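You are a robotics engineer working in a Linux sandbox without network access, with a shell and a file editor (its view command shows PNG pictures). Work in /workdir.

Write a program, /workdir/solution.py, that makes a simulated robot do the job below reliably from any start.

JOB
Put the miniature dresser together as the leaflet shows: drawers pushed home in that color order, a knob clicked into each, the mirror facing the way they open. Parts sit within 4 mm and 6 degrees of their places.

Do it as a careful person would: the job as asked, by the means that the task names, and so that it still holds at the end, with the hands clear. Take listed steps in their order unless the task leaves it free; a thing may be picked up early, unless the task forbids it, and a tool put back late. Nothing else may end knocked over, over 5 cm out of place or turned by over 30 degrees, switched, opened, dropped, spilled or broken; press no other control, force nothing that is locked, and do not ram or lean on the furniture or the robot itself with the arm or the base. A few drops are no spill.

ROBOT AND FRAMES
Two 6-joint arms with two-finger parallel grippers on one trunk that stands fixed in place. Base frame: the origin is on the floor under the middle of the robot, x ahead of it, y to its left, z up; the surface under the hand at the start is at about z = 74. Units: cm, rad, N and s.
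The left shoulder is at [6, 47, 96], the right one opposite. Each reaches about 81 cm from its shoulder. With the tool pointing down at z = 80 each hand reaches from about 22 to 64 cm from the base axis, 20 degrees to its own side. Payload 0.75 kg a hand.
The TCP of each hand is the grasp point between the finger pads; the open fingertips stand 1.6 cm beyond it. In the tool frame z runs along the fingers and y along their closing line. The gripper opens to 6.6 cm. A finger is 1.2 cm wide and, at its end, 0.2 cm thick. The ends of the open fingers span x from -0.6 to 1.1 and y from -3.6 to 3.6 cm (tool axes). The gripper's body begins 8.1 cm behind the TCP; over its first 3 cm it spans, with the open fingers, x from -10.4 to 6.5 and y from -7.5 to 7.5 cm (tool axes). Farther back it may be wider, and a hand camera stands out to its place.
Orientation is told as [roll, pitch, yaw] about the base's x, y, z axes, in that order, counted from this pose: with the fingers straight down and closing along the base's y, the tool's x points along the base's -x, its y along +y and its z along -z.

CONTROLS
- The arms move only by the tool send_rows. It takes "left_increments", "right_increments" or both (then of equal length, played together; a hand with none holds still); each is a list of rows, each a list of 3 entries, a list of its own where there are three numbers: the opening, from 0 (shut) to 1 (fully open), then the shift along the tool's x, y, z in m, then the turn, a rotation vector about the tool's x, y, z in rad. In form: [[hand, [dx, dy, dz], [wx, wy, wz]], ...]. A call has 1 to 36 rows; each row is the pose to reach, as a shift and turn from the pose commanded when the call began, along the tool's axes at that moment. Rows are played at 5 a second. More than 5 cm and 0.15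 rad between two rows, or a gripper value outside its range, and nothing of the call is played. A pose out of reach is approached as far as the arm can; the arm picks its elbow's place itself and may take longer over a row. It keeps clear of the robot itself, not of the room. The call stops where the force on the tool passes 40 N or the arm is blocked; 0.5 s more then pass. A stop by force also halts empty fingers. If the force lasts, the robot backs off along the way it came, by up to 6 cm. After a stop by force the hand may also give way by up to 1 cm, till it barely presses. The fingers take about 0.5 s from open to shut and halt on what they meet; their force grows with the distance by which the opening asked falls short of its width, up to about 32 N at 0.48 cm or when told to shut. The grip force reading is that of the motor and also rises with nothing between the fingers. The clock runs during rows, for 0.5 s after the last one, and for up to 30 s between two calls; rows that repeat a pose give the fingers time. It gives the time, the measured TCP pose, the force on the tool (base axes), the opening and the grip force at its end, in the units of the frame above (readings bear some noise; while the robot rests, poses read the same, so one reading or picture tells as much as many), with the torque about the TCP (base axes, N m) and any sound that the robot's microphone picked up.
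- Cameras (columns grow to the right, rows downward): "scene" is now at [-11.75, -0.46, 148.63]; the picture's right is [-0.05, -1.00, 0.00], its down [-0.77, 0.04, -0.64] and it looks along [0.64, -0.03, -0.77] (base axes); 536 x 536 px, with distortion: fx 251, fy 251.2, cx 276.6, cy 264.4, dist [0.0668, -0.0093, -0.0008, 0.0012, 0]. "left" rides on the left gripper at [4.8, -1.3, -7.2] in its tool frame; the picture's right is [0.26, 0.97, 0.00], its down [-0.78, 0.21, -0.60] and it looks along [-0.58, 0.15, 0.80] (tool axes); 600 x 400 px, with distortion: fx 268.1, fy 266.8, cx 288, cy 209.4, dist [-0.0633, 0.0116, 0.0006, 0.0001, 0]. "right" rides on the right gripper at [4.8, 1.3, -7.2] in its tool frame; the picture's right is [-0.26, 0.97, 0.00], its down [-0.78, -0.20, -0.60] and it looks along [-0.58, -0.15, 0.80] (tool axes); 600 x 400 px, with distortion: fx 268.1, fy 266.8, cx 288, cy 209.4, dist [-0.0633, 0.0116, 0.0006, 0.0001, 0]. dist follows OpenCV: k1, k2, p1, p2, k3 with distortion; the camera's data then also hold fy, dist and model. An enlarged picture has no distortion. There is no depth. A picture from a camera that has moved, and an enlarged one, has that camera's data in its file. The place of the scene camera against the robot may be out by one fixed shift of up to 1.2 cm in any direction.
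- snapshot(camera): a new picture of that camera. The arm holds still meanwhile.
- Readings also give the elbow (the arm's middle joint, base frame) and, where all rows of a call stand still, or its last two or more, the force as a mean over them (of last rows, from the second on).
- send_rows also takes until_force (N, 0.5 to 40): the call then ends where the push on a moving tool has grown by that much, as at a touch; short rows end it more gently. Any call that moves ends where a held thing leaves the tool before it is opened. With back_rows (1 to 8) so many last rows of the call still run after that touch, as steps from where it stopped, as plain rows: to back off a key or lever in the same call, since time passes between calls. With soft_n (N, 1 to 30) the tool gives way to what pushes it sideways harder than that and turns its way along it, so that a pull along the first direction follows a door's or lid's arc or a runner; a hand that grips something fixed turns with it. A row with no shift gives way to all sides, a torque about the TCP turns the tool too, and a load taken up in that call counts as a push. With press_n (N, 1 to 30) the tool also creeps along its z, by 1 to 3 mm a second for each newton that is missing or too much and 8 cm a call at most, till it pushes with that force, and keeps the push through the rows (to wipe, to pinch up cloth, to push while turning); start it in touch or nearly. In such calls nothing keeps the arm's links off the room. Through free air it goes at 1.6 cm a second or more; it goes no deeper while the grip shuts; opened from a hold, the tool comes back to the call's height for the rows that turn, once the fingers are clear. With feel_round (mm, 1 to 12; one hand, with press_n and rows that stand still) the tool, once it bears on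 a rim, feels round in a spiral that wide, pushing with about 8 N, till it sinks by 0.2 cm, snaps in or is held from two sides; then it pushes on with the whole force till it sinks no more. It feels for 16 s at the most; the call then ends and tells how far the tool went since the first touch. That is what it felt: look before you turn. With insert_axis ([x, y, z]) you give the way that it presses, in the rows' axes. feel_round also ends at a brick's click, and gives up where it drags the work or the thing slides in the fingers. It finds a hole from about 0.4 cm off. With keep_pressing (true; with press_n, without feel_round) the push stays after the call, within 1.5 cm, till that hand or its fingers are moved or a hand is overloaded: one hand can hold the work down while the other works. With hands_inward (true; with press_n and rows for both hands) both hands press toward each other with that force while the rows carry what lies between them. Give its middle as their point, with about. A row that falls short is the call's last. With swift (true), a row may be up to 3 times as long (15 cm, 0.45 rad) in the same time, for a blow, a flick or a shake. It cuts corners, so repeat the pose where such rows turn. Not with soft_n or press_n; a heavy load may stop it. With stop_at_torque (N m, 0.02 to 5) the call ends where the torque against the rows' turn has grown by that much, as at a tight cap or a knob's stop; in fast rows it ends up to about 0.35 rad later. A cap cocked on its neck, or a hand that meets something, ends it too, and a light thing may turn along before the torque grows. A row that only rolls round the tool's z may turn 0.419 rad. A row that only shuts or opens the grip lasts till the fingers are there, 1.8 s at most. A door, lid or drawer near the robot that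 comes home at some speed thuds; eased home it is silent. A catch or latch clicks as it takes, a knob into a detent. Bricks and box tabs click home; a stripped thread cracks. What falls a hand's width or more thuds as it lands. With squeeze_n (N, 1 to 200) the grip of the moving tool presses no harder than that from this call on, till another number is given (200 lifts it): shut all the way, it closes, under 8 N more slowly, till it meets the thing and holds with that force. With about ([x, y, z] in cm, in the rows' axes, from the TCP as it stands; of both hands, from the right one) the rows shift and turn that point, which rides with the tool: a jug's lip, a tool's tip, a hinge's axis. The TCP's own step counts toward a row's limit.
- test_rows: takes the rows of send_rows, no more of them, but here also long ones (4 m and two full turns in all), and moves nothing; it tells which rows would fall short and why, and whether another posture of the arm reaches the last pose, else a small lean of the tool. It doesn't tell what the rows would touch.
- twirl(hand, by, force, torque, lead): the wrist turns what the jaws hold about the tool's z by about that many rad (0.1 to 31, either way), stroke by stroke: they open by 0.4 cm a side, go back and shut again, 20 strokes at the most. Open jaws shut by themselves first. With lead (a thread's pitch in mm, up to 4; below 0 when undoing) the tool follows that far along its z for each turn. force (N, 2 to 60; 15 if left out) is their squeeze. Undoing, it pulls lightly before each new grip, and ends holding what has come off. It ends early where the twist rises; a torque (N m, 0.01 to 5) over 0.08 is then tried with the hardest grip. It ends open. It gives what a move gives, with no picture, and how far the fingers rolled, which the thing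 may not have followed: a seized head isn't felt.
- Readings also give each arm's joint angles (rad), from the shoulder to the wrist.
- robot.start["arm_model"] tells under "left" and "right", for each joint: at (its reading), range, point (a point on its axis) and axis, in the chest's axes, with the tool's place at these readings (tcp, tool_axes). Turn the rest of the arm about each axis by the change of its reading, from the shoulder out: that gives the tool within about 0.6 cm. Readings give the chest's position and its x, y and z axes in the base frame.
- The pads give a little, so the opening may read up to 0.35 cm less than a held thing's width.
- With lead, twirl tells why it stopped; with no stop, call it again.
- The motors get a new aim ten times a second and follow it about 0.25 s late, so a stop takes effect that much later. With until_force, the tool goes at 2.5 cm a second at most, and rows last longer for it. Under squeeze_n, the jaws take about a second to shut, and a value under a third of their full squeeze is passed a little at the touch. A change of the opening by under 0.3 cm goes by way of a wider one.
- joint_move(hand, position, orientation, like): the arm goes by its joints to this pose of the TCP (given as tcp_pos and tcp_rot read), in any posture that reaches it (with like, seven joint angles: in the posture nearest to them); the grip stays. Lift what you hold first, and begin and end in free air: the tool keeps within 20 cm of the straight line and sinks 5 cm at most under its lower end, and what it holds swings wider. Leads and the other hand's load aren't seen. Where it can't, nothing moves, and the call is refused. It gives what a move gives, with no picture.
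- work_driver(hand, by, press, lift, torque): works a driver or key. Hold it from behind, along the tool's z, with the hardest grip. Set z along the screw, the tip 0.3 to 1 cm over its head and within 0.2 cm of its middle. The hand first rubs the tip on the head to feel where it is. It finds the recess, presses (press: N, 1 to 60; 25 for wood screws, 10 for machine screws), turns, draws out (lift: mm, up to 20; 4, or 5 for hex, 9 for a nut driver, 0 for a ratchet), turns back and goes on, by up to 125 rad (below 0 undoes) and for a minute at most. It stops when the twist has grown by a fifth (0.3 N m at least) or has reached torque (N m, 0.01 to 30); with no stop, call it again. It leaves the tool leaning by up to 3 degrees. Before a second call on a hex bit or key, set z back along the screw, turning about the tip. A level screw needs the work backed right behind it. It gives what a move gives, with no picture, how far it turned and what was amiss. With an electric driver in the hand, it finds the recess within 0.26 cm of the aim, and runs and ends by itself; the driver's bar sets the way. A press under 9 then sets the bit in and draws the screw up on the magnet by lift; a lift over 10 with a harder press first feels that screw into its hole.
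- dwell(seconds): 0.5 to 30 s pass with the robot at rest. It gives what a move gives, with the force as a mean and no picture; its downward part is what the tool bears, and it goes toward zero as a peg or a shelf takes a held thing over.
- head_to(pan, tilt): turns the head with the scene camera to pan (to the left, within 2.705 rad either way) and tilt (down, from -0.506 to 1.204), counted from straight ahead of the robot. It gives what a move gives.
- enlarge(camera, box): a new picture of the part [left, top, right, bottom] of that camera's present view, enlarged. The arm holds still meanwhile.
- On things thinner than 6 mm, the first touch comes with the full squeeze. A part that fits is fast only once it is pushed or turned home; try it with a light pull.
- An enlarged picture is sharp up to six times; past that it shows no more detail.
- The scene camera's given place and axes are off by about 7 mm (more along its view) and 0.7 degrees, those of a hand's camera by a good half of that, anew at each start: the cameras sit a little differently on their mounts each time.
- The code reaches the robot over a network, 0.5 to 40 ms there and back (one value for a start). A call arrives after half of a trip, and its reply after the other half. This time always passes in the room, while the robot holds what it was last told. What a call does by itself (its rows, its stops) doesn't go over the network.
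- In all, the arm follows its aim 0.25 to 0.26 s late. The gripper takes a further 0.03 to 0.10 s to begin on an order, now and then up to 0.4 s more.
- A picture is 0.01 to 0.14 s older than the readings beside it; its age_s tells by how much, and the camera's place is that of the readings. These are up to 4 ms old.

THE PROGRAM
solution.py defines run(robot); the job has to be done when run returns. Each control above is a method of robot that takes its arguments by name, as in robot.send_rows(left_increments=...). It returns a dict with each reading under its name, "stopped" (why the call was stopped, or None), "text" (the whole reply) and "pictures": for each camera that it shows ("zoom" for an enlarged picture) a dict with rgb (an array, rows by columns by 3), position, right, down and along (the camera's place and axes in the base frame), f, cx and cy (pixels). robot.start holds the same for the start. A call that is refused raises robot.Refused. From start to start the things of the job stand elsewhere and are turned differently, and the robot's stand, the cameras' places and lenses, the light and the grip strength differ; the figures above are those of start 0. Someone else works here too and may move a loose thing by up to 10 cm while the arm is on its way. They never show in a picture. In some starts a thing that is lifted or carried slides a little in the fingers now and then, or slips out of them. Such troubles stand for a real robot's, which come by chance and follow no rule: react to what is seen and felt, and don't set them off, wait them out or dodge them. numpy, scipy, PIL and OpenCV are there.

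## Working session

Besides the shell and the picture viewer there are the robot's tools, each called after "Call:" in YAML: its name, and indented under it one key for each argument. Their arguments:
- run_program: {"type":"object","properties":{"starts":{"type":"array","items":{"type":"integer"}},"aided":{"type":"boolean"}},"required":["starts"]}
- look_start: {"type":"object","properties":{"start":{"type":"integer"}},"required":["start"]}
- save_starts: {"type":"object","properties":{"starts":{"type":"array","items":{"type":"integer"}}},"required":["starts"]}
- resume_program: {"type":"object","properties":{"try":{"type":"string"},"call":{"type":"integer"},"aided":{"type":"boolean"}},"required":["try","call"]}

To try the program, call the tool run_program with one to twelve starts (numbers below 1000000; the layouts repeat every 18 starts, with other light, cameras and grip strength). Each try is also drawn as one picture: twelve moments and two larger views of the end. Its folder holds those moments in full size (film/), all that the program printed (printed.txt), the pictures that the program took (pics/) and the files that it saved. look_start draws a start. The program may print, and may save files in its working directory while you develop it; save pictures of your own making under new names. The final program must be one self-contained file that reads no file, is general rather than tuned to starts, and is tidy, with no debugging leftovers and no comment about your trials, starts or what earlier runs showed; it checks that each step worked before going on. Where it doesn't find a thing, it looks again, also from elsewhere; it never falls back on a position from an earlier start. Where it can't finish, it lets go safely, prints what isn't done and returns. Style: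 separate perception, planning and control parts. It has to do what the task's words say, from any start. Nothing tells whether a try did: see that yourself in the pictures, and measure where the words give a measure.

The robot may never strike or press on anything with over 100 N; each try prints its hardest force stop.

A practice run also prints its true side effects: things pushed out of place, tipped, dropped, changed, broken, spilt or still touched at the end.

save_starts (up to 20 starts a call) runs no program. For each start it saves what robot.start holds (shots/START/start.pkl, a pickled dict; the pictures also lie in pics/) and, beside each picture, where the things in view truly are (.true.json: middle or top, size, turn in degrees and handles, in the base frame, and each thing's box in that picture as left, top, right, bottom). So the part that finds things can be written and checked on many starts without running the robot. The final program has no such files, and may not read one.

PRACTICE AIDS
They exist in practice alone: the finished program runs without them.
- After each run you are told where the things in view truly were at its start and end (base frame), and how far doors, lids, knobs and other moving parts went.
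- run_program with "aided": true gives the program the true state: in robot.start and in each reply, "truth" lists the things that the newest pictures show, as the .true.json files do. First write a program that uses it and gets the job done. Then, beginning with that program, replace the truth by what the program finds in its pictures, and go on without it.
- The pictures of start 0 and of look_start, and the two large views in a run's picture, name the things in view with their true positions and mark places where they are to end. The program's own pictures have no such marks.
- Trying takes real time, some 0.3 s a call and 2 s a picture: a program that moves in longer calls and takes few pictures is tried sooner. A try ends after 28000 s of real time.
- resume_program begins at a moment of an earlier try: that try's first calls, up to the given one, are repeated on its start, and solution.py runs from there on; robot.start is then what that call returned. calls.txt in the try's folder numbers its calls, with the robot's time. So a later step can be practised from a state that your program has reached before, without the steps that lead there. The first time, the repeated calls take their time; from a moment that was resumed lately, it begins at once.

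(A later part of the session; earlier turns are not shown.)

```bash
cd /workdir && head -c 29000 src/e_planning.py
```

```text
# ======================================================================================
# Planning: free space, grips and moves
# ======================================================================================

BACK_OFF = 4.5
CHASSIS_FRONT, CHASSIS_TOP, CHASSIS_MARGIN = 17.0, 83.0, 1.1
CHASSIS = Frame(np.eye(4), None, Shape("chassis", [block((-20, CHASSIS_FRONT), (-70, 70), (40, CHASSIS_TOP), ROBOT)]))
# What the robot keeps off its forearm, and what it keeps off its chassis: balls (x, y, z, radius) in the tool frame.
HAND_CORNERS = np.array([(-10.6, y, z, 0) for y in (-2.6, 2.6) for z in (-16, -10)] + [(0, y, -11.2, 0) for y in (-7.7, 7.7)])
HAND_BULK = np.array([(x, y, z, 0.5) for x, z in ((-10, -9.8), (-10, -11.4), (-10, -13), (-7, -15)) for y in (-2, 2)]
                     + [(0, y, z, 0.5) for y in (-7.2, 7.2) for z in (-8.5, -10.7)]
                     + [(0, 0, z, radius) for z, radius in ((0, 1.8), (-4.5, 2.6), (-13.5, 3.9), (-17, 3.7), (-20, 3.0))] + [(4.7, 0, -9, 1.5)])
SIGHT_LINE = np.linspace((4.8, 0, -7.2), PINCH, 7)[1:5]


def hand_balls(width):
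    """The hand as balls (x, y, z, radius) in the tool frame; the fingers are points along their edges."""
    sections = np.vstack([(1.65, -0.35, 1.0, 0.0, 0.25), FINGER_SECTIONS[1:]])[::-1]
    balls = []
    for z in (1.65, 0.8, 0.0, -1.0, -2.0, -3.2, -4.6, -6.2):
        low, high, inner, outer = (np.interp(z, sections[:, 0], sections[:, k]) for k in range(1, 5))
        balls += [(x, side * (width / 2 + y), z, 0) for side in (-1, 1)
                  for x, y in ((low, inner), (high, inner), (low, outer), (high, outer), ((low + high) / 2, outer))]
    balls += [(x, y, -10, 2.3) for x, y in ((-1.2, 6), (0.3, 6), (-2.2, 3.8), (0.8, 4), (-3.5, 1.5), (1.5, 1.5)) for y in (-y, y)]
    balls += [(0, 0, z, 4.2) for z in (-13.5, -17, -20)]
    balls += [(x, y, z, 2.5) for x, z in ((-5.5, -12.5), (-9.3, -11.8), (-9.3, -14.2), (4.7, -9)) for y in (-1.2, 1.2)]
    return np.array(balls, float)


def arm_balls(model, postures, carried):
    """Centres (..., n, 3) and radii of the balls that ride on the tool, followed by those of the forearm."""
    elbow, wrist, tool, _ = model.links(postures)
    forearm = elbow[..., None, :] + np.linspace(0, 0.87, 8)[:, None] * (wrist - elbow)[..., None, :]
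    return np.concatenate([apply_each(tool, carried[:, :3]), forearm], -2), np.r_[carried[:, 3], np.full(8, 4.0)]


def skin(bodies, spacing=2.4):
    """Points all over the boxes of some bodies."""
    points = []
    for body in bodies:
        for low, high in body.shape.boxes:
            counts = np.ceil((high - low) / spacing).astype(int) + 1
            grid = np.stack(np.meshgrid(*(np.linspace(a, b, n) for a, b, n in zip(low, high, counts))), -1).reshape(-1, 3)
            points.append(apply(body.world, grid[((grid == low) | (grid == high)).any(1)]))
    points = np.vstack(points)
    return points[np.unique(np.rint(points / (0.3 * spacing)), axis=0, return_index=True)[1]]


def strain(model, postures, give=0.0):
    """A cost that is near 0 for easy postures, rises toward the robot's own limits and is infinite beyond them.

    The limits keep some room in hand, of which `give` (rad) may be used up.
    """
    margin = np.minimum(postures - JOINT_LOW, JOINT_HIGH - postures)
    elbow, wrist, tool, _ = Kinematics.links(model, postures)
    corners, bulk = (apply_each(tool, balls[:, :3]) for balls in (HAND_CORNERS, HAND_BULK))
    corners, back = corners - wrist[..., None, :], unit(elbow - wrist)[..., None, :]
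    apart = np.linalg.norm(corners - back * np.maximum((corners * back).sum(-1, keepdims=True), 0), axis=-1).min(-1) - 4
    outside = np.maximum(bulk[..., ::2] - (CHASSIS_FRONT, CHASSIS_TOP) - CHASSIS_MARGIN, 0)
    apart = np.minimum(apart, 2 * (np.linalg.norm(outside, axis=-1) - HAND_BULK[:, 3]).min(-1))
    cost = np.exp(-np.maximum(margin, 0) / (0.1, 0.1, 0.25, 0.1, 0.15, 0.1)) @ (2, 2, 6, 2, 2, 2) + np.exp(-np.maximum(apart, 0))
    return np.where((margin > -give).all(-1) & (apart > -10 * give), cost, np.inf)


class Space:
    """The room that one arm has among some bodies and the other arm, with a finger opening and perhaps a load."""

    def __init__(self, model, bodies, width, other=None, load=None):
        self.model, self.other = model, other
        self.obstacles = Obstacles([*bodies, CHASSIS])
        self.carried = hand_balls(width)
        if load is not None:
            self.carried = np.vstack([self.carried, np.insert(load, 3, 0, 1)])

    def gaps(self, postures):
        """How far the whole arm, and how far its bulky parts, stay from the bodies."""
        centres, radii = arm_balls(self.model, postures, self.carried)
        gaps = self.obstacles.distance(centres) - radii
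        return np.array([gaps.min(-1), gaps[..., radii > 0].min(-1)])

    def clearance(self, postures):
        """How far the arm stays from the bodies and from the other arm."""
        centres, radii = arm_balls(self.model, postures, self.carried)
        nearest = (self.obstacles.distance(centres) - radii).min(-1)
        if self.other is not None:
            for centre, radius in zip(*self.other):
                if np.linalg.norm(np.clip(centre, centres.min((0, 1)), centres.max((0, 1))) - centre) < 14:
                    nearest = np.minimum(nearest, (np.linalg.norm(centres - centre, axis=-1) - radii).min(-1) - radius - 1)
        return nearest

    def dense(self, corners, step=3.0, turn_step=0.115):
        """Postures along straight joint moves through the corners, near enough together to be rows."""
        path = [corners[0]]
        for start, end in zip(corners, corners[1:]):
            shares = np.linspace(0, 1, 25)
            tools = self.model.tool(start + shares[:, None] * (end - start))
            cosines = (np.einsum("nij,nij->n", tools[1:, :3, :3], tools[:-1, :3, :3]) - 1) / 2
            lengths = np.maximum(np.linalg.norm(np.diff(tools[:, :3, 3], axis=0), axis=1) / step, np.arccos(np.clip(cosines, -1, 1)) / turn_step)
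            lengths = np.r_[0, np.cumsum(np.maximum(lengths, np.abs(end - start).max() / 24 / 0.2) + 1e-6)]
            marks = np.linspace(0, lengths[-1], math.ceil(lengths[-1]) + 1)[1:]
            path += list(start + np.interp(marks, lengths, shares)[:, None] * (end - start))

    def free(self, path, ends, margin):
        """Whether a path keeps the margin, and stays above low clutter, except as it leaves and nears its ends."""
        tools, strained = self.model.tool(path), np.isinf(strain(self.model, path))
        away = [np.linalg.norm(tools[:, :3, 3] - tools[k, :3, 3], axis=1) for k in (0, -1)]
        if (strained & (away[0] > 5 * strained[0])).any():
            return False
        aside = np.min([np.linalg.norm(tools[:, :2, 3] - tools[k, :2, 3], axis=1) for k in (0, -1)], 0)
        lowest = (tools[:, 2, :3] @ self.carried[:, :3].T - self.carried[:, 3]).min(1) + tools[:, 2, 3]
        if ((lowest < TABLE + CLUTTER_HEIGHT) & (aside > 4)).any():
            return False
        needed = np.minimum(margin, np.minimum(*(end - 0.2 + 0.15 * distance for end, distance in zip(ends, away))))
        return all((self.clearance(path[k::3]) >= needed[k::3]).all() for k in range(min(3, len(path))))

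    def raised(self, posture):
        """Postures above and behind this one."""
        tool = self.model.tool(posture)
        inward = unit((self.model.shoulder - tool[:3, 3]) * (1, 1, 0))
        steps = [Z * 5, Z * 10, Z * 16, -tool[:3, 2] * 6, -tool[:3, 2] * 12, Z * 10 + inward * 4, Z * 18 + inward * 8, Z * 26 + inward * 12]
        postures, reached = self.model.solve(np.array([shift(*step) @ tool for step in steps]))
        nearby = [q for q in postures[reached] if np.abs(q - posture).max() < 1.2]
        return nearby + [posture - (0, lean, 0, 0, 0, 0) for lean in (0.2, 0.45) if len(nearby) < 5]

    def route(self, start, goal, margins=(2.5, 1.3)):
        """A free path of postures from start to goal, or None."""
        ends = self.clearance(np.array([start, goal]))
        options = [[q for q in (start, a, b, goal) if q is not None]
                   for a in [None, *self.raised(start)] for b in [None, *self.raised(goal)]]
        random = np.random.default_rng(0)
        for corners in [options[k] for k in random.integers(len(options), size=160)]:
            middle = (corners[1] + corners[-2]) / 2 + random.normal((0, -0.3, 0, 0, 0, 0), (0.3, 0.25, 0.3, 0.4, 0.4, 0.4))
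            options.append(corners[:len(corners) // 2] + [middle] + corners[len(corners) // 2:])
        options.sort(key=lambda corners: np.linalg.norm(np.diff(corners, axis=0) * (1, 1, 1, 0.4, 0.5, 0.3), axis=1).sum() + 0.15 * len(corners))
        for margin in margins:
            for corners in options:
                path = self.dense(corners)
                if self.free(path, ends, margin):
                    return path
        return None

    def straight(self, tools):
        """The postures for a row of tool poses, or None if the arm cannot run through them."""
        postures, reached = self.model.solve(np.array(tools))
        smooth = len(tools) < 2 or np.abs(np.diff(postures, axis=0)).max() < 0.6
        return postures if reached.all() and smooth and np.isfinite(strain(self.model, postures)).all() else None


class Grip:
    """A way to hold a part: the tool's pose in the part's frame, the width held and the opening to come with."""

    def __init__(self, tool, width, opening, cost):
        self.tool, self.width, self.opening, self.cost = tool, width, opening, cost


def pinches(spots, closing, approach, tilts, width, opening, depth=0.7, view=0.4, cost=0.0):
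    """Grips at these spots, leaning about the closing line. `view` is the cost of having the camera on the lower side."""
    grips = []
    for spot, tilt, side in itertools.product(spots, np.radians(tilts), (-1, 1)):
        along = turn(closing * tilt) @ approach
        tool = frame(along, np.cross(side * closing, along))
        tool[:3, 3] = spot - tool[:3, :3] @ (PINCH[0], 0, PINCH[2] - depth)
        lower = np.sign(round(tool[:3, 0] @ approach, 3))
        grips.append(Grip(tool, width, opening, cost + 0.8 * tilt ** 2 + 0.5 * (abs(view) + view * lower)))
    return grips


def edge_pinches(spots, closing, approach, tilts, width, opening, cost=0.0):
    """Grips in which the fingertips reach as far as the spots, along the approach, and no farther."""
    return [grip for tilt in tilts for grip in pinches(np.array(spots) - approach * 0.5 * abs(math.sin(math.radians(tilt))),
                                                       closing, approach, [tilt], width, opening, 0.0, cost=cost)]


def grips_of(shape):
    """All the ways in which a part of this shape may be held, but for its symmetry."""
    some, many = range(-45, 46, 15), range(-70, 71, 10)
    if shape is SHELF:
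        return (pinches([(0, 2.2 - DEPTH / 2, 0)], Z, Y, range(-30, 31, 10), 0.5, 2.2)
                + pinches([(0, 1.3 - DEPTH / 2, 0)], Z, Y, range(-45, 46, 5), 0.5, 2.2, cost=0.8))
    if shape is KNOB:
        return (pinches([(0, 0, 1.25)], X, -Z, range(-40, 41, 10), 1.7, 3.0, 0.45, -0.6)
                + pinches([(0, 0, 1.25)], X, -Z, [-70, -60, -50, 50, 60, 70], 1.7, 3.0, 0.36, -0.6)
                + pinches([(0, 0, 1.2)], X, -Z, [-150, -135, -120, -105, 105, 120, 135, 150], 1.7, 3.0, 0.25, -0.6)
                + pinches([(0, 0, 0.59)], Z, X, [0], 2.76, 4.4, 0.45, cost=4))
    if shape is TOP:
        return [grip for tilt in range(-60, 61, 10) for grip in edge_pinches([(0, BOSS_Y, PLATE + 0.18 + abs(tilt) / 300)], Y, -Z, [tilt], 2.3, 4.2)]
    if shape is MIRROR:
        return pinches([(0, 0, 6.6)], Y, -Z, many, 0.75, 2.6) + pinches([(0, 0, 4.63)], X, -Z, many, 5.8, 6.6, 0.3, cost=2)
    if shape is CARCASS:
        walls = (-5.86, 5.86)
        deep = pinches([(x, FRONT, z + DRAWER_PLAY / 3) for x in walls for z in BAYS[1:3]], X, Y, (-30, -15, -8, 0, 8, 15, 30), 0.88, 3.0, 3.4, 0)
        for grip in deep:
            grip.tool = grip.tool @ shift(x=0.25)
        return (deep + pinches([(x, FRONT + 1.5, z) for x in walls for z in BAYS[1:3]], X, Y, (-45, 45), 0.88, 3.0, view=0)
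                + pinches([(x, 0, CROWN - 1.5) for x in walls], X, -Z, some, 0.88, 3.0, view=0)
                + pinches([(0, BACK + 0.25, CROWN - 1.5)], Y, -Z, some, 0.5, 2.6, view=0))
    flat = turn(X * -FINGER_TAPER)
    grips = pinches([(0, 1.5, -0.07)], flat @ Z, flat @ Y, range(-30, 31, 10), 3.8, 5.8)
    grips += edge_pinches([(0, 0.6, 0)], Z, Y, range(-30, 31, 10), 4.0, 5.8, 3.0)
    for pitch in np.radians([10, 18]):
        grips += pinches([(0, 0.3 + 2.3 * pitch, 0)], turn(X * pitch) @ Z, turn(X * pitch) @ Y, range(-30, 31, 15), 4.1, 6.2, cost=3.5 + 15 * pitch)
    for tilt, y, z in ((40, 4.5, 1.0), (45, 4.0, 1.0), (45, 4.3, 0.7), (50, 3.6, 1.0), (50, 4.15, 0.45), (55, 3.25, 1.0), (55, 3.9, 0.2), (60, 3.6, 0.1)):
        grips += pinches([(x, y, z) for x in (-5, 5)], X, Y, [-tilt], 0.4, 2.2, view=1.0, cost=0.5 * y + 2 * z - 2)
    grips += pinches([(x, 4.5, 1.0) for x in (-5, 5)], X, -Z, (-45, -15, 15), 0.4, 2.2, cost=2)
    return grips + [grip for side in (-1, 1) for grip in pinches([(4.6 * side, 0.6, 0)], Z, Y, [45 * side], 4.0, 5.8, 0.3, cost=4)]


def pokes_of(shape):
    """Poses of the shut fingers just in front of a shelf or a drawer."""
    pokes = []
    for x in (0, -2.4, 2.4, -3.6, 3.6):
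        spot = [(x, shape.low[1] - 0.25, 0.05 if shape is SHELF else -0.7)]
        pokes += edge_pinches(spot, Z, Y, range(-30, 31, 10), 0, 0, abs(x))
        if shape is SHELF:
            for down in turn(X * -0.4), turn(X * -0.6):
                pokes += edge_pinches(spot, down @ Z, down @ Y, range(-30, 31, 10), 0, 0, abs(x) + 0.5)
        else:
            pokes += edge_pinches(spot, X, Y, (-30, -40, -50), 0, 0, abs(x))
    return pokes


def twins_of(shape):
    """The turns that leave a shape as it is."""
    if shape is SHELF:
        return np.array([np.eye(4)] + [spin(axis, np.pi) for axis in (X, Y, Z)])
    if shape is KNOB:
        return np.array([spin(Z, angle) for angle in np.arange(16) * np.pi / 8])
    return np.eye(4)[None]


class Place:
    """A pose for a part, perhaps in a hole or slot of a base. It gets there by a straight stroke from the direction `out`."""

    def __init__(self, world, stroke, cost=0.0, out=Z, base=None):
        self.world, self.cost, self.out, self.lift, self.base = world, cost, out, shift(*(stroke * out)), base


class Seat:
    """Where a part is to sit in another. Heights count from there, along the way by which the part comes out."""

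    # Per shape: the direction out, the heights of the first touch and of letting go, and how far in it is surely inside.
    KINDS = {SHELF: (-Y, BACK - FRONT, 0, 0.25), TOP: (Z, 0.77, 0, 0.39), KNOB: (Z, PEG, 0, 0.39), MIRROR: (Z, TAB, 0, 0.6),
             **dict.fromkeys(DRAWERS, (-Y, BACK - FRONT + OVERHANG, 5.6, 1.5))}
    AIMS = ((0, 0), (0, 0), (0, 0.12), (0, -0.12), (0.12, 0), (-0.12, 0))

    def __init__(self, base, local, shape, twin=np.eye(4)):
        self.frame, self.shape, self.base = Frame(local @ twin, base), shape, base
        while self.base.parent is not None:
            self.base = self.base.parent
        out, self.depth, self.release, sure = self.KINDS[shape]
        self.depth = SLOT_DEPTH if base.shape is RACK else self.depth
        out = np.rint(out @ twin[:3, :3])
        self.tip, self.inside, self.allowance = frame(out, X, out * (shape.hull @ out).min()), self.depth - sure, np.zeros(3)

    @property
    def out(self):
        return (self.frame.world @ self.tip)[:3, 2]

    def place(self, cost=0.0):
        return Place(self.pose(self.release), self.depth + 2.0 - self.release, cost, self.out)

    def pose(self, height, x=0.0, y=0.0, yaw=0.0, tilt=0.0):
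        """The part's pose with its tip this high over the seat; x runs along the part's width.

        A drawer enters the middle of its bay and then sinks onto the shelf.
        """
        y += np.interp(height, (4.5, 7.5), (0, DRAWER_PLAY / 2)) * (self.shape in DRAWERS)
        return self.frame.world @ self.tip @ shift(x, y, height) @ spin(Z, yaw) @ spin(Y, tilt) @ inverse(self.tip)

    def offset(self, part):
        """Shift and turn of a part's tip from its seated pose."""
        return difference(inverse(self.pose(0) @ self.tip) @ part.world @ self.tip, np.eye(4))

    def way_in(self, attempt):
        """The offsets at which the part is measured and at which it is aimed, and the stages that then lead it inside.

        A stage has its offsets, and the point along the part's width that has to be inside after it. A shelf goes
        in corner by corner, the first from within the carcass, and a wiggle makes each find its groove. The other
        parts go round in small circles; those with round pegs first try it straight.
        """
        depth, (x, y) = self.depth, self.AIMS[attempt]
        if self.shape is SHELF:
            tilt, corner, shares = 0.07, SHELF.high[0], np.linspace(0, 1, 33)
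            wiggle = np.sin(8 * np.pi * shares) * np.interp(shares, (0, 0.4, 0.8, 1), (0.2, 0.4, 0.4, 0.2)) * (1.3 if attempt else 1) / corner
            first = [(depth + h, x - 0.6, y, yaw, tilt) for h, yaw in zip(np.linspace(0.6, -0.12, 8), wiggle)]
            first += [(depth - 0.12, x - 0.45 + 0.75 * done, y, yaw, tilt) for done, yaw in zip(shares, wiggle)]
            second = [(depth - 0.25 - 0.7 * done, x + 0.1 + 0.2 * done, y - corner * yaw, yaw, tilt) for done, yaw in zip(shares, wiggle / 2)]
            return (depth + 1.3, x - 0.6, y, 0, tilt), (depth + 0.7, x - 0.6, y, 0, tilt), [(first, corner), (second, -corner)]
        turns = np.linspace(0, 3, 25)
        circle = np.exp(2j * np.pi * turns)
        if self.shape in DRAWERS:
            way = [(8.6 - 0.3 * done, x + spot.real, y + 0.7 * spot.imag) for done, spot in zip(turns, np.minimum(0.1 + 0.1 * turns, 0.28) * circle)]
            return (depth + 0.45, x, y), (depth - 0.5, x, y), [([(8.9, x, y), *way, (7.65,), (7.6,)], 0)]
        way = [(depth - 0.15 - 0.08 * done, x + spot.real, y + spot.imag) for done, spot in zip(turns, np.minimum(0.1 * turns, 0.2) * circle)]
        way = way if attempt or self.shape is MIRROR else way[:1]
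        way = [(depth, x, y), *way, *((h, x, y) for h in np.linspace(depth - 0.4, self.inside - 0.35, 3))]
        return (depth + 0.75, x, y), (depth + 0.15, x, y), [(way, 0)]


class Move:
    """One pick and place. The grip refers to the part's pose `start`, and to the place's pose turned by `twin`."""

    def __init__(self, arm, grip, start, place, twin, last):
        self.arm, self.grip, self.start, self.place, self.twin, self.last = arm, grip, start, place, twin, last
        self.end = place.world @ twin


class MovePlanner:
    """Chooses arm and grip for bringing a part to one of some places, by way of other places if need be."""

    REGRIP = 4.0

    def __init__(self, scene, arms, part, grips=None):
        self.part, self.arms, self.twins = part, arms, twins_of(part.shape)
        self.family = scene.family(part) or [part]
        self.others = [body for body in scene.solids() if body not in self.family]
        own = Obstacles(self.family)
        self.grips = []
        for grip in grips or grips_of(part.shape):
            balls = hand_balls(grip.opening)
            if part is arms[0].held or (own.distance(apply(part.world @ grip.tool, balls[:, :3])) - balls[:, 3]).min() > 0.05:
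                self.grips.append(grip)
        self.tools = np.array([grip.tool for grip in self.grips])

    def postures(self, place):
        """Postures at the grip, backed off and lifted: (arm, grip, twin, 3, 6)."""
        tools = (place.world @ self.twins)[None] @ self.tools[:, None]
        stages = np.stack([tools, tools @ shift(z=-BACK_OFF), place.lift @ tools], -3)
        return np.array([arm.model.solve(stages)[0] for arm in self.arms])

    def reach_costs(self, place):
        postures = self.postures(place)
        costs = np.array([strain(arm.model, q).max(-1) for arm, q in zip(self.arms, postures)])
        costs[np.ptp(postures, axis=-2).max(-1) > 1.0] = np.inf
        if self.part.shape is CARCASS:
            tools = place.world @ self.tools @ shift(*PINCH)
            lever = np.abs((np.cross(apply(place.world, CARCASS_WEIGHT) - tools[:, :3, 3], Z) * tools[:, :3, 1]).sum(1))
            costs += np.where(lever < 6, 0.2 * lever ** 2, np.inf)[:, None]
        return costs

    def room_costs(self, place, costs):
        """The reach costs, raised for grips that are tight or blocked, that have failed, or in which the hand's camera is blind."""
        postures, tools = self.postures(place), (place.world @ self.twins)[None] @ self.tools[:, None]
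        costs += 3 * (Obstacles(self.others).distance(apply_each(tools, SIGHT_LINE)).min(-1) < 0.5)
        for a, arm in enumerate(self.arms):
            for tool in arm.failed_grips:
                costs[a] += 10 * (np.abs((tools - tool) * (1, 1, 1, 0.2)).max((-1, -2)) < 0.25)
            for opening in {grip.opening for grip in self.grips}:
                chosen = np.isfinite(costs[a]) & np.array([grip.opening == opening for grip in self.grips])[:, None]
                if chosen.any():
                    room, beside_bulk = Space(arm.model, self.others, opening).gaps(postures[a][chosen]).min(-1)
                    costs[a][chosen] += np.where(room > 0.08, 1.5 * np.exp(-np.maximum(room, 0) / 0.5) + 2.5 * np.exp(-np.maximum(beside_bulk, 0)), np.inf)
        return costs

    def taking_costs(self):
        """What it costs to take the part where it is: (arm, grip)."""
        start = Place(self.part.world, 3.0)
        return self.room_costs(start, self.reach_costs(start)).min(-1)

    def effort(self, place=None):
        """The cost of the best grip that takes the part where it is and, if a place is given, suits that too."""
        costs = self.taking_costs() + [grip.cost for grip in self.grips]
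        return (costs if place is None else costs + self.room_costs(place, self.reach_costs(place)).min(-1)).min()

    def touches(self, place):
        """The arms and grips with which the part can be reached at a place, best first."""
        costs = self.room_costs(place, self.reach_costs(place))[..., 0] + [grip.cost for grip in self.grips]
        costs += 0.3 * np.linalg.norm(self.postures(place)[:, :, 0, 0] - [[arm.q] for arm in self.arms], axis=-1)
        order = np.argsort(costs, axis=None)[:np.isfinite(costs).sum()]
        return [(self.arms[a], self.grips[g]) for a, g in zip(*np.unravel_index(order, costs.shape))]

    def onward(self, places, last):
        """The moves of a part that is held already, best first."""
        costs = np.array([self.room_costs(place, self.reach_costs(place))[0, 0] + place.cost for place in places]).ravel()
        for k in np.argsort(costs)[:np.isfinite(costs).sum()]:
            place, twin = divmod(k, len(self.twins))
            yield Move(self.arms[0], self.grips[0], self.part.world, places[place], self.twins[twin], last)

    def moves(self, goals, stops, lift, setbacks):
        """The first moves of the best plans, best first. After setbacks other grips get their chance."""
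        places = [Place(self.part.world, lift), *goals, *stops]
        full = np.array([self.reach_costs(place) for place in places])
        extra = np.array([place.cost for place in places])
        grip_costs = np.tile([grip.cost for grip in self.grips], len(self.arms))
        grip_costs += setbacks * np.random.default_rng(setbacks).random(len(grip_costs))
        is_goal, checked = np.array([place in goals for place in places]), set()
        while True:
            table = full.min(-1).reshape(len(places), -1)
            remaining, rounds = np.where(is_goal, extra, np.inf), []
            for _ in range(3 if stops else 1):
                arrival = table + remaining[:, None]
                arrival[0] = np.inf
                totals = table + arrival.min(0) + grip_costs
                rounds.append((totals.argmin(1), arrival.argmin(0)))
                remaining = np.where(is_goal, extra, totals.min(1) + self.REGRIP + extra)
            if not np.isfinite(remaining[0]):
                return
            chain = [0]
            for best_grip, best_place in reversed(rounds):
                if not is_goal[chain[-1]]:
                    chain.append(best_place[best_grip[chain[-1]]])
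            if set(chain) <= checked:
                a, g = divmod(rounds[-1][0][0], len(self.grips))
                first, second = (self.twins[full[k, a, g].argmin()] for k in chain[:2])
                yield Move(self.arms[a], self.grips[g], self.part.world @ first, places[chain[1]], second, bool(is_goal[chain[1]]))
                full[chain[1], a, g] = np.inf
            for k in set(chain) - checked:
                full[k] = self.room_costs(places[k], full[k])
                checked.add(k)


def swing(space, hull, grip, start, end):
    """Tool poses that carry the carcass low over the bench between two resting poses, never face down; or None."""
    random = np.random.default_rng(0)
    whole = turn_vector(end[:3, :3] @ start[:3, :3].T)
    turns = [whole] + [whole - 2 * np.pi * unit(whole)] * (norm(whole) > 2.2)
    first, final = (apply(matrix, CARCASS.centre)[:2] for matrix in (start, end))
    plans = [(0.3 * height + 0.1 * norm(aside) + abs(share - 0.5), vector, height, (first + final) / 2 + aside, share)
             for vector in turns for height in (2.0, 4.0, 7.0, 11.0)
             for aside, share in [(np.zeros(2), 0.5), *zip(random.normal(0, 6, (40, 2)), random.choice([0, 0.15, 0.35, 0.5, 0.65, 0.85, 1], 40))]]
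    for _, vector, height, via, share in sorted(plans, key=lambda plan: plan[0]):
        keys = np.array([(*first, 0, 0), (*first, 0, height), (*via, share, height), (*final, 1, height), (*final, 1, 2.0)])
        poses = []
        for a, b in zip(keys, keys[1:]):
            count = math.ceil(max(norm(b[:2] - a[:2]) / 1.6, abs(b[3] - a[3]) / 1.0, abs(b[2] - a[2]) * norm(vector) / 0.08))
            for x, y, done, lifted in np.linspace(a, b, count + 1)[1:]:
                rotation = turn(vector * done) @ start[:3, :3]
                middle = rotation @ CARCASS.centre
                poses.append(pose(rotation, (x - middle[0], y - middle[1], TABLE + lifted - (hull @ rotation[2]).min())))
        poses = np.array(poses)
        postures = space.straight(poses @ grip.tool)
        if postures is not None and (poses[:, 2, 1] < max(0.06, start[2, 1] + 0.01)).all():
            needed = np.minimum(1.2, space.clearance(postures[:1])[0] - 0.3 + 0.2 * np.arange(len(poses)))
            if all((space.clearance(postures[k::4]) > needed[k::4]).all() for k in range(min(4, len(poses)))):
                return poses
    return None


def viewpoints(space, mount, target, distances=(16, 21, 27)):
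    """Free postures from which the hand's camera sees a point in the upper half of its picture, easiest first."""
    tools = []
    aim = turn(X * -0.25)
    for distance, rise, bearing, roll in itertools.product(distances, (45, 62, 80), range(0, 360, 30), range(0, 360, 45)):
        rise, bearing, roll = np.radians([rise, bearing, roll])
        sight = -np.array([math.cos(rise) * math.cos(bearing), math.cos(rise) * math.sin(bearing), math.sin(rise)])
        tools.append(frame(sight, np.cross(sight, Z), target - distance * sight) @ spin(Z, roll) @ pose(aim) @ inverse(mount))
    postures = space.model.solve(np.array(tools))[0]
    costs = strain(space.model, postures) + 0.1 * np.abs(postures[:, [3, 5]]).sum(1)
    order = np.argsort(costs)[:min(240, np.isfinite(costs).sum())]
    return postures[order][space.clearance(postures[order]) > 3.0] if len(order) else postures[:0]


def spots_shown(scene, camera, spots):
    """Which of the spots a hand's camera at this pose shows, near enough and clear of its fingers."""
    x, y, z = apply(inverse(camera), spots).T
    return (np.abs(x) < 0.8 * z) & (y > -0.65 * z) & (y < 0.05 * z) & (z < 36) & scene.in_sight(camera[:3, 3], spots)


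class Site:
    """The strip of bench, up to the sill, where the dresser is built.

    The carcass first lies there with its feet toward the robot. Then it stands facing the robot, far
    enough from the chassis for a hand to reach the lowest drawer.
    """

    WIDTH, LYING_LENGTH, STAND_X = 14.0, 24.0, 45.5
    DRESSER = Shape("dresser", [block((-7.5, 7.5), (-6, 6.5), (0, CROWN + PLATE), UNKNOWN)])

    def __init__(self, x, y):
        self.x, self.y = x, y

    def lying(self):
        return resting(CARCASS, CARCASS.stances[1][0], -np.pi / 2, (self.x + CARCASS.centre[2], self.y))

    def standing(self, x=STAND_X, yaw=0.0):
        return resting(CARCASS, Z, yaw - np.pi / 2, (x, self.y))

    def dresser(self):
        return Frame(self.standing(), None, self.DRESSER)

    def distance(self, points, length=60.0):
        outside = np.abs(points[..., :2] - (self
```

```bash
cd /workdir && tail -c +29001 src/e_planning.py; cat src/f_control.py
```

```text
.x + length / 2, self.y)) - (length / 2, self.WIDTH / 2)
        return np.linalg.norm(np.maximum(outside, 0), axis=-1)

    def covers(self, part, length=60.0):
        return self.distance(skin([part], 1.0), length).min() < 1.8

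    def blockers(self, scene, arms):
        """The loose parts that lie on the site, or that could not be taken once the dresser stands there."""
        def hemmed_in(part):
            planner = MovePlanner(scene, arms, part)
            planner.others = [body for body in planner.others if not body.under(scene.carcass)]
            without = planner.effort()
            planner.others.append(self.dresser())
            return planner.effort() > without + (2 if part.shape is KNOB else 4)

        return [part for part in scene.loose() if part in scene.drawers + scene.knobs and (self.covers(part) or hemmed_in(part))]

    @classmethod
    def choose(cls, scene, arms):
        """The site that the arms reach best and that takes the least clearing."""
        fixtures = skin([body for body in (scene.rack, scene.holder, scene.top) if body in scene.known])
        shelves = MovePlanner(scene, arms[1:], Frame(np.eye(4), None, SHELF))
        grip_costs = [grip.cost for grip in shelves.grips]
        removal = {part: min(20, MovePlanner(scene, arms, part).effort())
                   for part in scene.loose() if part in scene.drawers + scene.knobs}
        best = (np.inf, None)
        for x, y in itertools.product(np.arange(19.0, 33), np.arange(-14.0, 18)):
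            site = cls(x, y)
            plinth = np.c_[np.full(5, x + 2.5), y + np.linspace(-7, 7, 5)]
            if site.distance(fixtures).min() < 1.8 or x + cls.LYING_LENGTH > scene.sill.world[0, 3] - 3 or scene.room_at(plinth).min() < 0.4:
                continue
            farthest = Place(shift(y=2) @ site.lying() @ SHELF_SEATS[-1], 11)
            cost = 0.15 * abs(y) + min(90, 5 * (shelves.reach_costs(farthest)[0].min(-1) + grip_costs).min())
            cost += sum(2 + removal[part] * site.covers(part, cls.LYING_LENGTH) for part in removal if site.covers(part))
            best = min(best, (cost, site), key=lambda entry: entry[0])
        return best[1]


def free_places(scene, part, seed=0, site=None, count=70):
    """Some places where a part can rest, on the bare bench or on the rack, and off the site if one is given.

    A knob is laid on its side, or let go aslant so that it tips onto it.
    """
    shape = part.shape
    others = Obstacles([body for body in scene.known + scene.clutter if not body.under(part) and body not in (scene.bench, scene.rack)])
    spots = np.vstack([part.middle[:2], scene.CELLS[::2, ::2][scene.room_at(scene.CELLS[::2, ::2]) > 2.5]])
    spots = np.insert(spots, 2, 0, 1)
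    if shape is not KNOB:
        spots = np.vstack([spots, apply(shift(z=-TABLE) @ scene.rack.world, [(x, y, RACK_HEIGHT) for x in (-1, 1, 3) for y in (-1.5, 0, 1.5)])])
    ups = [shape.stances[2 * (shape is KNOB)][0]]
    if shape in DRAWERS and part.world[2, 2] > 0.9:
        ups.append(shape.stances[1][0])
    if shape is KNOB and site is not None:
        ups.append(unit((1, 0, 0.6)))
    turned = [resting(shape, up, yaw, (0, 0)) for up in ups for yaw in np.arange(12) * np.pi / 6]
    worlds = np.array([shift(*spot) @ world for spot in spots for world in turned])
    points = apply_each(worlds, apply(inverse(part.world), skin([part], 3.0)))
    off_rack = Obstacles([scene.rack]).distance(points)
    on_rack = (points[..., 2].min(1) > TABLE + 1) & (off_rack < 0.3).any(1)
    allowed = on_rack | ((scene.room_at(points).min(1) > 0.8) & (off_rack.min(1) > 1.0))
    allowed &= Obstacles(scene.clutter).distance(points).min(1) > 4
    if site is not None:
        allowed &= (site.distance(points).min(1) > 2.5) & (Obstacles([site.dresser()]).distance(points).min(1) > 7) & ~on_rack
    worlds, rooms = worlds[allowed], others.distance(points[allowed]).min(1)
    costs = np.where(rooms > 1.0, 4 * np.exp(-rooms / 2.5) + 0.03 * np.linalg.norm(worlds[:, :3, 3] - part.middle, axis=1), np.inf)
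    costs += 0.3 * np.maximum(worlds[:, 0, 3] - scene.sill.world[0, 3] + 11, 0)
    order = np.argsort(costs + 6 * np.random.default_rng(seed).random(len(costs)))[:min(count, np.isfinite(costs).sum())]
    return [Place(worlds[k], 3.0, costs[k] + (shape is KNOB) * (4 + 5 * abs(worlds[k, 2, 2]))) for k in order]


def free_seats(scene, part):
    """The empty holes of the holder for a knob, or the empty slots of the rack for a shelf or the mirror."""
    base = scene.holder if part.shape is KNOB else scene.rack
    worlds = holder_places(base) if part.shape is KNOB else [base.world @ slot for slot in rack_slots(part.shape)]
    taken = [other.world[:2, 3] for other in scene.loose() if other is not base]
    return [Place(world, 3.4, base=base) for world in worlds if base in scene.known and all(norm(spot - world[:2, 3]) > 2 for spot in taken)]


# ======================================================================================
# Control: the arms and the cameras
# ======================================================================================

class Setback(Exception):
    """A step did not go as planned; the scene has to be looked at anew."""


class NoPlan(Setback):
    """There is no way to move a part as things stand."""


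class Calibration(Kinematics):
    """Where the hand truly is for given joint readings, learnt from its camera by a Kalman filter.

    The state holds the joints' offsets, a shift of the shoulder, an offset at the fingertips and a
    local error, which fades as the arm moves on.
    """

    JOINTS, BASE, TIP, LOCAL = slice(0, 6), slice(6, 9), slice(9, 15), slice(15, 21)
    SPREAD = np.r_[0.02, 0.02, 0.02, 0.045, 0.045, 0.045, 1.0, 1.0, 0.4, [0.12] * 3, [0.008] * 3, [0.14] * 3, [0.006] * 3]

    def __init__(self, side, chest):
        super().__init__(side, chest)
        self.state, self.doubt = np.zeros(21), np.diag(self.SPREAD ** 2)

    def corrections(self):
        tip, local = self.state[self.TIP], self.state[self.LOCAL]
        return pose(turn(tip[3:]), tip[:3]), turn(local[3:]), local[:3] + self.state[self.BASE]

    def links(self, q):
        elbow, wrist, tool, axes = super().links(q + self.state[self.JOINTS])
        tip, rotation, step = self.corrections()
        tool = tool @ tip
        tool[..., :3, :3], tool[..., :3, 3] = rotation @ tool[..., :3, :3], tool[..., :3, 3] + step
        return elbow + step, wrist + step, tool, axes

    def solve(self, tool):
        tip, rotation, step = self.corrections()
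        tool = np.array(tool, float)
        tool[..., :3, :3], tool[..., :3, 3] = rotation.T @ tool[..., :3, :3], tool[..., :3, 3] - step
        q = super().solve(tool @ inverse(tip))[0] - self.state[self.JOINTS]
        return q, ((q > JOINT_LOW) & (q < JOINT_HIGH)).all(-1)

    def slopes(self, q):
        return np.hstack([self.jacobian(q), np.eye(6, 3), np.kron(np.eye(2), self.tool(q)[:3, :3]), np.eye(6)])

    def covariance(self, q, slack=0.0):
        slopes = self.slopes(q)
        return slopes @ self.doubt @ slopes.T + np.diag((slack * self.SPREAD[self.LOCAL]) ** 2)

    def drift(self, travel):
        """The joints have moved by so much (rad)."""
        kept = np.ones(21)
        kept[self.LOCAL] = math.exp(-travel / 0.8)
        self.state, self.doubt = self.state * kept, self.doubt * np.outer(kept, kept) + np.diag(self.SPREAD ** 2 * (1 - kept ** 2))

    def loosen(self, factor):
        """Something, such as a load, may have bent the arm by this many times the local error."""
        self.doubt[self.LOCAL, self.LOCAL] += np.diag((factor * self.SPREAD[self.LOCAL]) ** 2)

    def observe(self, q, tool, covariance):
        """Take over a fit that began from this filter's own pose and covariance."""
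        expected = self.covariance(q)
        gain = self.doubt @ self.slopes(q).T @ np.linalg.inv(expected)
        self.state = self.state + gain @ difference(tool, self.tool(q))
        self.state[self.LOCAL] += difference(tool, self.tool(q))
        self.doubt = self.doubt - gain @ (expected - covariance) @ gain.T


class Servos:
    """How far each joint stays behind its aim, from weight and friction; refined after every free move."""

    # Per joint (mrad): friction, friction per N m, sag per N m, offset.
    PRIOR = np.array([(4.5, 0, 0, 0), (6, 1.5, -2.7, 0), (5, 1.0, -2.7, 0), (5, 0, -9, 0), (3.5, 0, -6, 0), (6, 0, 0, 0)], float)
    SPREAD = np.array([(1.5, 0, 0, 1), (2, 0.6, 0.6, 2), (2, 0.6, 0.6, 2), (2, 2, 3, 1), (1.5, 1, 2, 1), (2, 0, 0, 1)], float)

    def __init__(self, motors):
        self.motors, self.load = motors, 0.0
        self.values, self.doubts = self.PRIOR.copy(), np.array([np.diag(spread ** 2) for spread in self.SPREAD])

    def features(self, q, ways):
        elbow, wrist, tool, axes = self.motors.links(q)
        shoulder = self.motors.shoulder
        pivots, torques = np.array([shoulder, shoulder, elbow, wrist, wrist, wrist]), np.zeros(6)
        for mass, centre, joints in ((0.8, 0.2 * shoulder + 0.8 * elbow, 2), (0.7, (elbow + wrist) / 2, 3),
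                                     (0.9, wrist + 9 * tool[:3, 2], 5), (self.load, tool[:3, 3], 5)):
            torques[:joints] += (axes * np.cross(centre - pivots, -0.098 * mass * Z)).sum(1)[:joints]
        return np.c_[ways, ways * np.abs(torques), torques, np.ones(6)]

    def lag(self, q, ways):
        return (self.features(q, ways) * self.values).sum(1) / 1000

    def learn(self, q, ways, lags, joints):
        features = self.features(q, ways)
        for j in np.flatnonzero(joints):
            miss, pull = 1000 * lags[j] - features[j] @ self.values[j], self.doubts[j] @ features[j]
            if abs(miss) < 12:
                gain = pull / (features[j] @ pull + 1.5 ** 2)
                self.values[j] += gain * miss
                self.doubts[j] += np.diag(self.SPREAD[j] ** 2) * 0.003 - np.outer(gain, pull)


class Arm:
    """One arm. It is told true tool poses or joint postures, and keeps frames of its parts up to date."""

    OPEN = 6.6

    def __init__(self, robot, side):
        self.robot, self.side = robot, side
        chest = robot.start["chest position"]
        self.motors, self.model = Kinematics(side, chest), Calibration(side, chest)
        self.servos = Servos(self.motors)
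        self.hand = Frame(np.eye(4), None, PALM)
        self.fingers = {way: Frame(np.eye(4), self.hand, shape) for way, shape in FINGERS.items()}
        self.limbs = [Frame(np.eye(4), None, LIMB) for _ in range(2)]
        self.q, self.snaps = self.motors.from_reading(robot.start[side + "_joint angles"]), 0
        self.read(robot.start)
        self.mount = inverse(self.motors.tool(self.q)) @ camera_pose(robot.start["pictures"][side])
        self.camera = Frame(self.mount, self.hand, LENS)
        self.bodies = [self.hand, self.camera, *self.fingers.values(), *self.limbs]
        self.aim, self.ways, self.opening = self.q.copy(), np.zeros(6), self.OPEN
        self.held = self.grip = self.pinched = self.refuge = None
        self.palettes, self.failed_grips = [], []

    @property
    def tool(self):
        return self.hand.world

    def read(self, reply):
        """Take the posture from the tool pose as read, which is finer than the joint angles as read."""
        self.reply, self.width = reply, reply[self.side + "_gripper_width"]
        self.snaps += any(word in str(reply.get("heard")) for word in ("snap", "click"))
        rotation = Rotation.from_euler("xyz", reply[self.side + "_tcp_rot"]).as_matrix() @ TOOL_DOWN
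        q, coarse = self.motors.solve(pose(rotation, reply[self.side + "_tcp_pos"]))[0], self.motors.from_reading(reply[self.side + "_joint angles"])
        q = q if np.abs(q - coarse).max() < 0.02 else coarse
        self.model.drift(norm((q - self.q) * (1, 1, 1, 0.6, 0.6, 0.6)))
        self.q = q
        self.place_frames()

    def place_frames(self):
        elbow, wrist, self.hand.local, _ = self.model.links(self.q)
        for way, finger in self.fingers.items():
            finger.local = shift(y=way * self.width / 2)
        for limb, start, end in zip(self.limbs, (self.model.shoulder, elbow), (elbow, wrist)):
            limb.local = frame(end - start, (0.01, 0.02, 1), start)

    def palette_for(self, palette):
        """A picture's own palette, unless it has none or shade has made it unlike the usual one of this camera."""
        self.palettes += [palette] * (palette is not None)
        usual = sorted(self.palettes, key=lambda each: each.gain[1])[len(self.palettes) // 3] if self.palettes else None
        return palette if palette and palette.gain[1] < 1.5 * usual.gain[1] else usual

    def balls(self):
        centres, radii = arm_balls(self.model, self.q, hand_balls(self.width))
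        chosen = (radii > 0) | (np.arange(len(radii)) % 10 == 4) | (np.arange(len(radii)) % 10 == 9)
        return centres[chosen], np.maximum(radii[chosen], 1.2)

    def synchronise(self):
        """Make the pose that rows count from a known one."""
        tool = self.motors.tool(self.aim)
        orientation = Rotation.from_matrix(tool[:3, :3] @ TOOL_DOWN).as_euler("xyz")
        self.read(self.robot.joint_move(hand=self.side, position=tool[:3, 3].tolist(), orientation=orientation.tolist(),
                                        like=self.motors.to_reading(self.aim).tolist()))

    def rows(self, aims):
        """Rows through these aims, with more put in where two lie too far apart; and the aims of all rows."""
        back, rows, reached = inverse(self.motors.tool(self.aim)), [], [self.aim]
        for aim in aims:
            distance, angle = gap(self.motors.tool(aim), self.motors.tool(reached[-1]))
            reached += list(np.linspace(reached[-1], aim, int(max(distance / 4.6, angle / 0.14)) + 2)[1:])
        for tool in back @ self.motors.tool(np.array(reached[1:])):
            rows.append([min(1.0, self.opening / self.OPEN), (tool[:3, 3] / 100).tolist(), turn_vector(tool).tolist()])
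        return rows, reached[1:]

    def play(self, aims, **options):
        """Send the motors through these aims. Gives the reason if the robot stopped on the way."""
        while len(aims):
            rows, aims = self.rows(aims)
            reply = self.robot.send_rows(**{self.side + "_increments": rows[:36]}, **options)
            self.aim, aims = aims[:36][-1], aims[36:]
            self.read(reply)
            short = any("out of reach" in key for key in reply)
            if reply["stopped"] or short:
                self.aim, self.ways = self.q.copy(), np.zeros(6)
                if short:
                    self.synchronise()
                return reply["stopped"] or "a pose is out of reach"
        return None

    def aims_for(self, postures):
        """Aims that lead the joints through these postures in spite of their lag."""
        aims, last = [], self.q.copy()
        for q in postures:
            moving = np.abs(q - last) > 6e-4
            self.ways, last = np.where(moving, np.sign(q - last), self.ways), np.where(moving, q, last)
            aims.append(q + self.servos.lag(q, self.ways))
        return aims

    def follow(self, postures, free=True, **options):
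        """Move through the postures. In free air a stop is a setback, and the servos' lag is learnt."""
        postures = np.vstack([self.q, postures])
        aims = self.aims_for(postures[1:])
        stopped = self.play(aims + aims[-1:], **options)
        if stopped and free:
            raise Setback(f"the {self.side} arm stopped: {stopped}")
        if free:
            lately = postures[-1] - postures[max(0, len(postures) - 4)]
            self.servos.learn(self.q, self.ways, self.aim - self.q, lately * self.ways > 0.008)
        return stopped

    def through(self, tools, **options):
        """Move through tool poses. A small lack of reach is put up with; at a larger one the move ends in a setback."""
        postures = np.clip(self.model.solve(np.array(tools))[0], JOINT_LOW - 0.05, JOINT_HIGH + 0.05)
        misses = np.linalg.norm((self.model.tool(postures) - tools)[:, :3, 3], axis=1)
        jumps = np.abs(np.diff(np.vstack([self.q, postures]), axis=0)).max(1)
        count = np.minimum.accumulate((misses < 1.0) & (jumps < 0.8)).sum()
        stopped = self.follow(postures[:count], **options) if count else None
        if count < len(postures):
            raise Setback(f"the {self.side} arm cannot reach a pose")
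        return stopped

    def withdraw(self, step=0.8):
        """Go straight to the refuge, as far as the arm can."""
        if self.refuge is not None:
            with suppress(Setback):
                self.straight(self.refuge, step, free=False)
        self.refuge = None

    def straight(self, tool, step=2.0, **options):
        return self.through(line(self.tool, tool, step, 0.05 * step), **options)

    def set_fingers(self, opening, squeeze=200):
        """Open or shut the fingers and wait till they rest."""
        self.opening = opening
        for _ in range(3):
            before = self.width
            self.play([self.aim], squeeze_n=squeeze)
            if abs(self.width - before) < 0.1 or abs(self.width - opening) < 0.15:
                break


def camera_pose(picture):
    return pose(Rotation.from_matrix(np.c_[picture["right"], picture["down"], picture["along"]]).as_matrix(), picture["position"])


class Eyes:
    """Takes pictures, and brings the scene and the arms' calibration into line with them."""

    HEAD = (0.0, 0.9)
    FIELD = np.array([(x, y, TABLE) for x in (20, 62) for y in (-46, 46)] + [(56, 0, TABLE + 24), (15, 0, TABLE)], float)

    def __init__(self, robot, scene, arms):
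        self.robot, self.scene, self.arms = robot, scene, arms
        self.robot_bodies = [body for arm in arms for body in arm.bodies]
        self.lenses, self.finger_views = dict(robot.start["pictures"]), {}
        self.camera = self.palette = None

    def scenery(self):
        return self.scene.known + self.robot_bodies

    def box(self, name, camera, points, margin):
        """The corners of these points' patch in a camera's plain picture."""
        lens, local = self.lenses[name], apply(inverse(camera.world), points)
        plane = local[:, :2] / np.maximum(local[:, 2:], 1)
        radial = np.minimum((plane ** 2).sum(1, keepdims=True), 1.5)
        pixels = plane * (1 + lens["dist"][0] * radial + lens["dist"][1] * radial ** 2) * lens["f"] + (lens["cx"], lens["cy"])
        return pixels.min(0) - margin, pixels.max(0) + margin

    def enlarged(self, name, low, high, most=6.0):
        size = np.array(self.lenses[name]["rgb"].shape[1::-1])
        half = size / 2 * np.clip(((high - low) / size).max(), 1 / most, 1)
        middle = np.clip((low + high) / 2, half, size - half)
        return self.robot.enlarge(camera=name, box=[int(v) for v in np.rint(np.r_[middle - half, middle + half])])["pictures"]["zoom"]

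    def face_bench(self):
        self.robot.head_to(pan=self.HEAD[0], tilt=self.HEAD[1])
        self.robot.dwell(seconds=0.6)
        self.camera = Frame(camera_pose(self.robot.snapshot(camera="scene")["pictures"]["scene"]))

    def panorama(self):
        low, high = self.box("scene", self.camera, self.FIELD, 4)
        side = high[1] - low[1]
        lefts = np.linspace(low[0], high[0] - side, math.ceil((high[0] - low[0]) / (0.96 * side)))
        view = View(stitch([self.enlarged("scene", np.array([left, low[1]]), np.array([left + side, high[1]])) for left in lefts]), self.camera)
        if self.palette is None:
            spots = np.stack(np.meshgrid(np.arange(25, 50), np.arange(-35, 36), [TABLE]), -1).reshape(-1, 1, 3)
            self.palette = Palette.of_bench(view.sample(view.project(spots)[0])[:, 0])
        view.palette = self.palette
        return view

    def close_up(self, points):
        return View(self.enlarged("scene", *self.box("scene", self.camera, points, 5)), self.camera, self.palette)

    def hand_view(self, arm, points=None):
        if points is None:
            picture = self.robot.snapshot(camera=arm.side)["pictures"][arm.side]
        else:
            picture = self.enlarged(arm.side, *self.box(arm.side, arm.camera, points, 25), most=2.5)
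        view = View(picture, arm.camera)
        grid = pixel_grid((8, 8), view.size - 8, 16).reshape(-1, 2)
        bench = (cast(arm.camera.world[:3, 3], view.rays(grid), self.scenery())[2] == BENCH) & (self.scene.room_at(view.on_level(grid, TABLE)) > 1.5)
        palette = Palette.of_bench(view.sample(grid[bench, None])[:, 0]) if bench.sum() > 60 else None
        view.palette = arm.palette_for(palette)
        return view

    def survey(self):
        """Look over the whole bench with the scene camera."""
        scene, view = self.scene, self.panorama()
        if scene.rack in scene.known:
            scene.check(view, self.robot_bodies)
            scene.search(view, self.robot_bodies, self.close_up, unusual=True)
        elif scene.find_rack(view, self.robot_bodies):
            scene.search(view, self.robot_bodies, self.close_up)
            scene.adjust(view, self.robot_bodies)
            for rider in (scene.mirror, *scene.shelves):
                rider.attach(None)
        scene.map_bench(view, self.robot_bodies)
        if scene.carcass in scene.loose() and scene.carcass.world[2, 2] > 0.99 and any(map(scene.home, scene.bays)):
            scene.check_front(self.close_up(apply(scene.carcass.world, CARCASS.hull)), self.robot_bodies)

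    def search_by_hand(self, arm):
        fit = self.look(arm)
        self.scene.search(fit.views[0] if fit else self.hand_view(arm), self.robot_bodies, partial(self.hand_view, arm), unusual=True)

    def find_fingers(self, arm):
        """Measure where the hand's camera sits from how it sees the open fingers before several backgrounds.

        Tells whether that is done: when the fit is borne out, or more pictures are not likely to help.
        """
        view = self.hand_view(arm)
        views = self.finger_views.setdefault(arm, [View(self.lenses[arm.side], arm.camera, view.palette)])
        views.append(view)
        fingers, arm.camera.local = list(arm.fingers.values()), arm.mount
        freedom = Freedom(arm.camera, (0.35, 0.35, 0.5), 0.4, arm.camera.world, arm.camera.world[:3, 3])
        fit = Fit(views, fingers, [freedom], fingers).restart(16, (26, 12, 6))
        return min(fit.match(finger)[0] for finger in fingers) > 0.8 or len(views) > 3

    def marks(self, fit, freedoms):
        """For the hand and the first two free frames: below 0 where a fit is wrong, from 1 up where it is good.

        Colours that odd light may account for keep a fit from being good, but do not make it wrong.
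        """
        edges, strokes = fit.match(view=fit.views[0])
        marks = np.full(3, np.inf)
        if strokes > 10:
            marks[0] = (edges - 0.55) / 0.15
        for k, freedom in enumerate(freedoms[:2], 1):
            poor, good = (0.5, 0.72) if freedom.node.shape.radius > 5 else (0.37, 0.58)
            bodies = self.scene.family(freedom.node)
            if (score := quality(fit, *bodies)) is not None:
                score = score if score > poor else min(quality(fit, *bodies, tolerance=3.0), poor + 0.01)
                marks[k] = (score - poor) / (good - poor)
        return marks if np.isfinite(marks).any() else -marks

    def look(self, arm, freedoms=(), close=None, detail=None):
        """Fit the hand, and other free frames, to the hand's camera and perhaps to the scene camera's close-up.

        `close` and `detail` are the points that the scene camera and the hand's camera are to enlarge. A poor
        fit is tried again with wider freedoms. If none is borne out, nothing changes and the result is None.
        """
        views = [self.hand_view(arm, detail)] + ([self.close_up(close)] if close is not None else [])
        arm.model.loosen(0.25)
        trials = [(0, 1, None)] + [(0, 3, jump) for freedom in freedoms[:1] for jump in (None, *freedom.jumps)] + [(4, 2, None)]
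        best, settled = (-np.inf, None, None, None), False
        for slack, spread, jump in trials:
            if jump is not None and settled:
                continue
            hand = Freedom(arm.hand, covariance=arm.model.covariance(arm.q, slack), pivot=arm.tool[:3, 3])
            loose = [freedom.widened(spread, None if k else jump) for k, freedom in enumerate(freedoms)]
            fit = Fit(views, self.scene.anchors(), [hand, *loose], self.scenery()).solve()
            marks = self.marks(fit, freedoms)
            if marks.min() > 0:
                score = np.minimum(marks, 1.5)[np.isfinite(marks)].sum() - 0.2 * (spread > 1) - 0.15 * (jump is not None)
                best = max(best, (score, fit, fit.values, slack), key=lambda entry: entry[0])
            for freedom in (hand, *freedoms):
                freedom.set(np.zeros(6))
            settled |= marks.min() > 0 and marks[1] > 1
            if marks.min() > 1:
                break
        _, fit, values, slack = best
        if fit is not None:
            fit.set(values)
            root = fit.freedoms[0].root
            arm.model.loosen(slack)
            arm.model.observe(arm.q, arm.tool, root @ fit.covariance[:6, :6] @ root.T)
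            arm.place_frames()
        return fit
```

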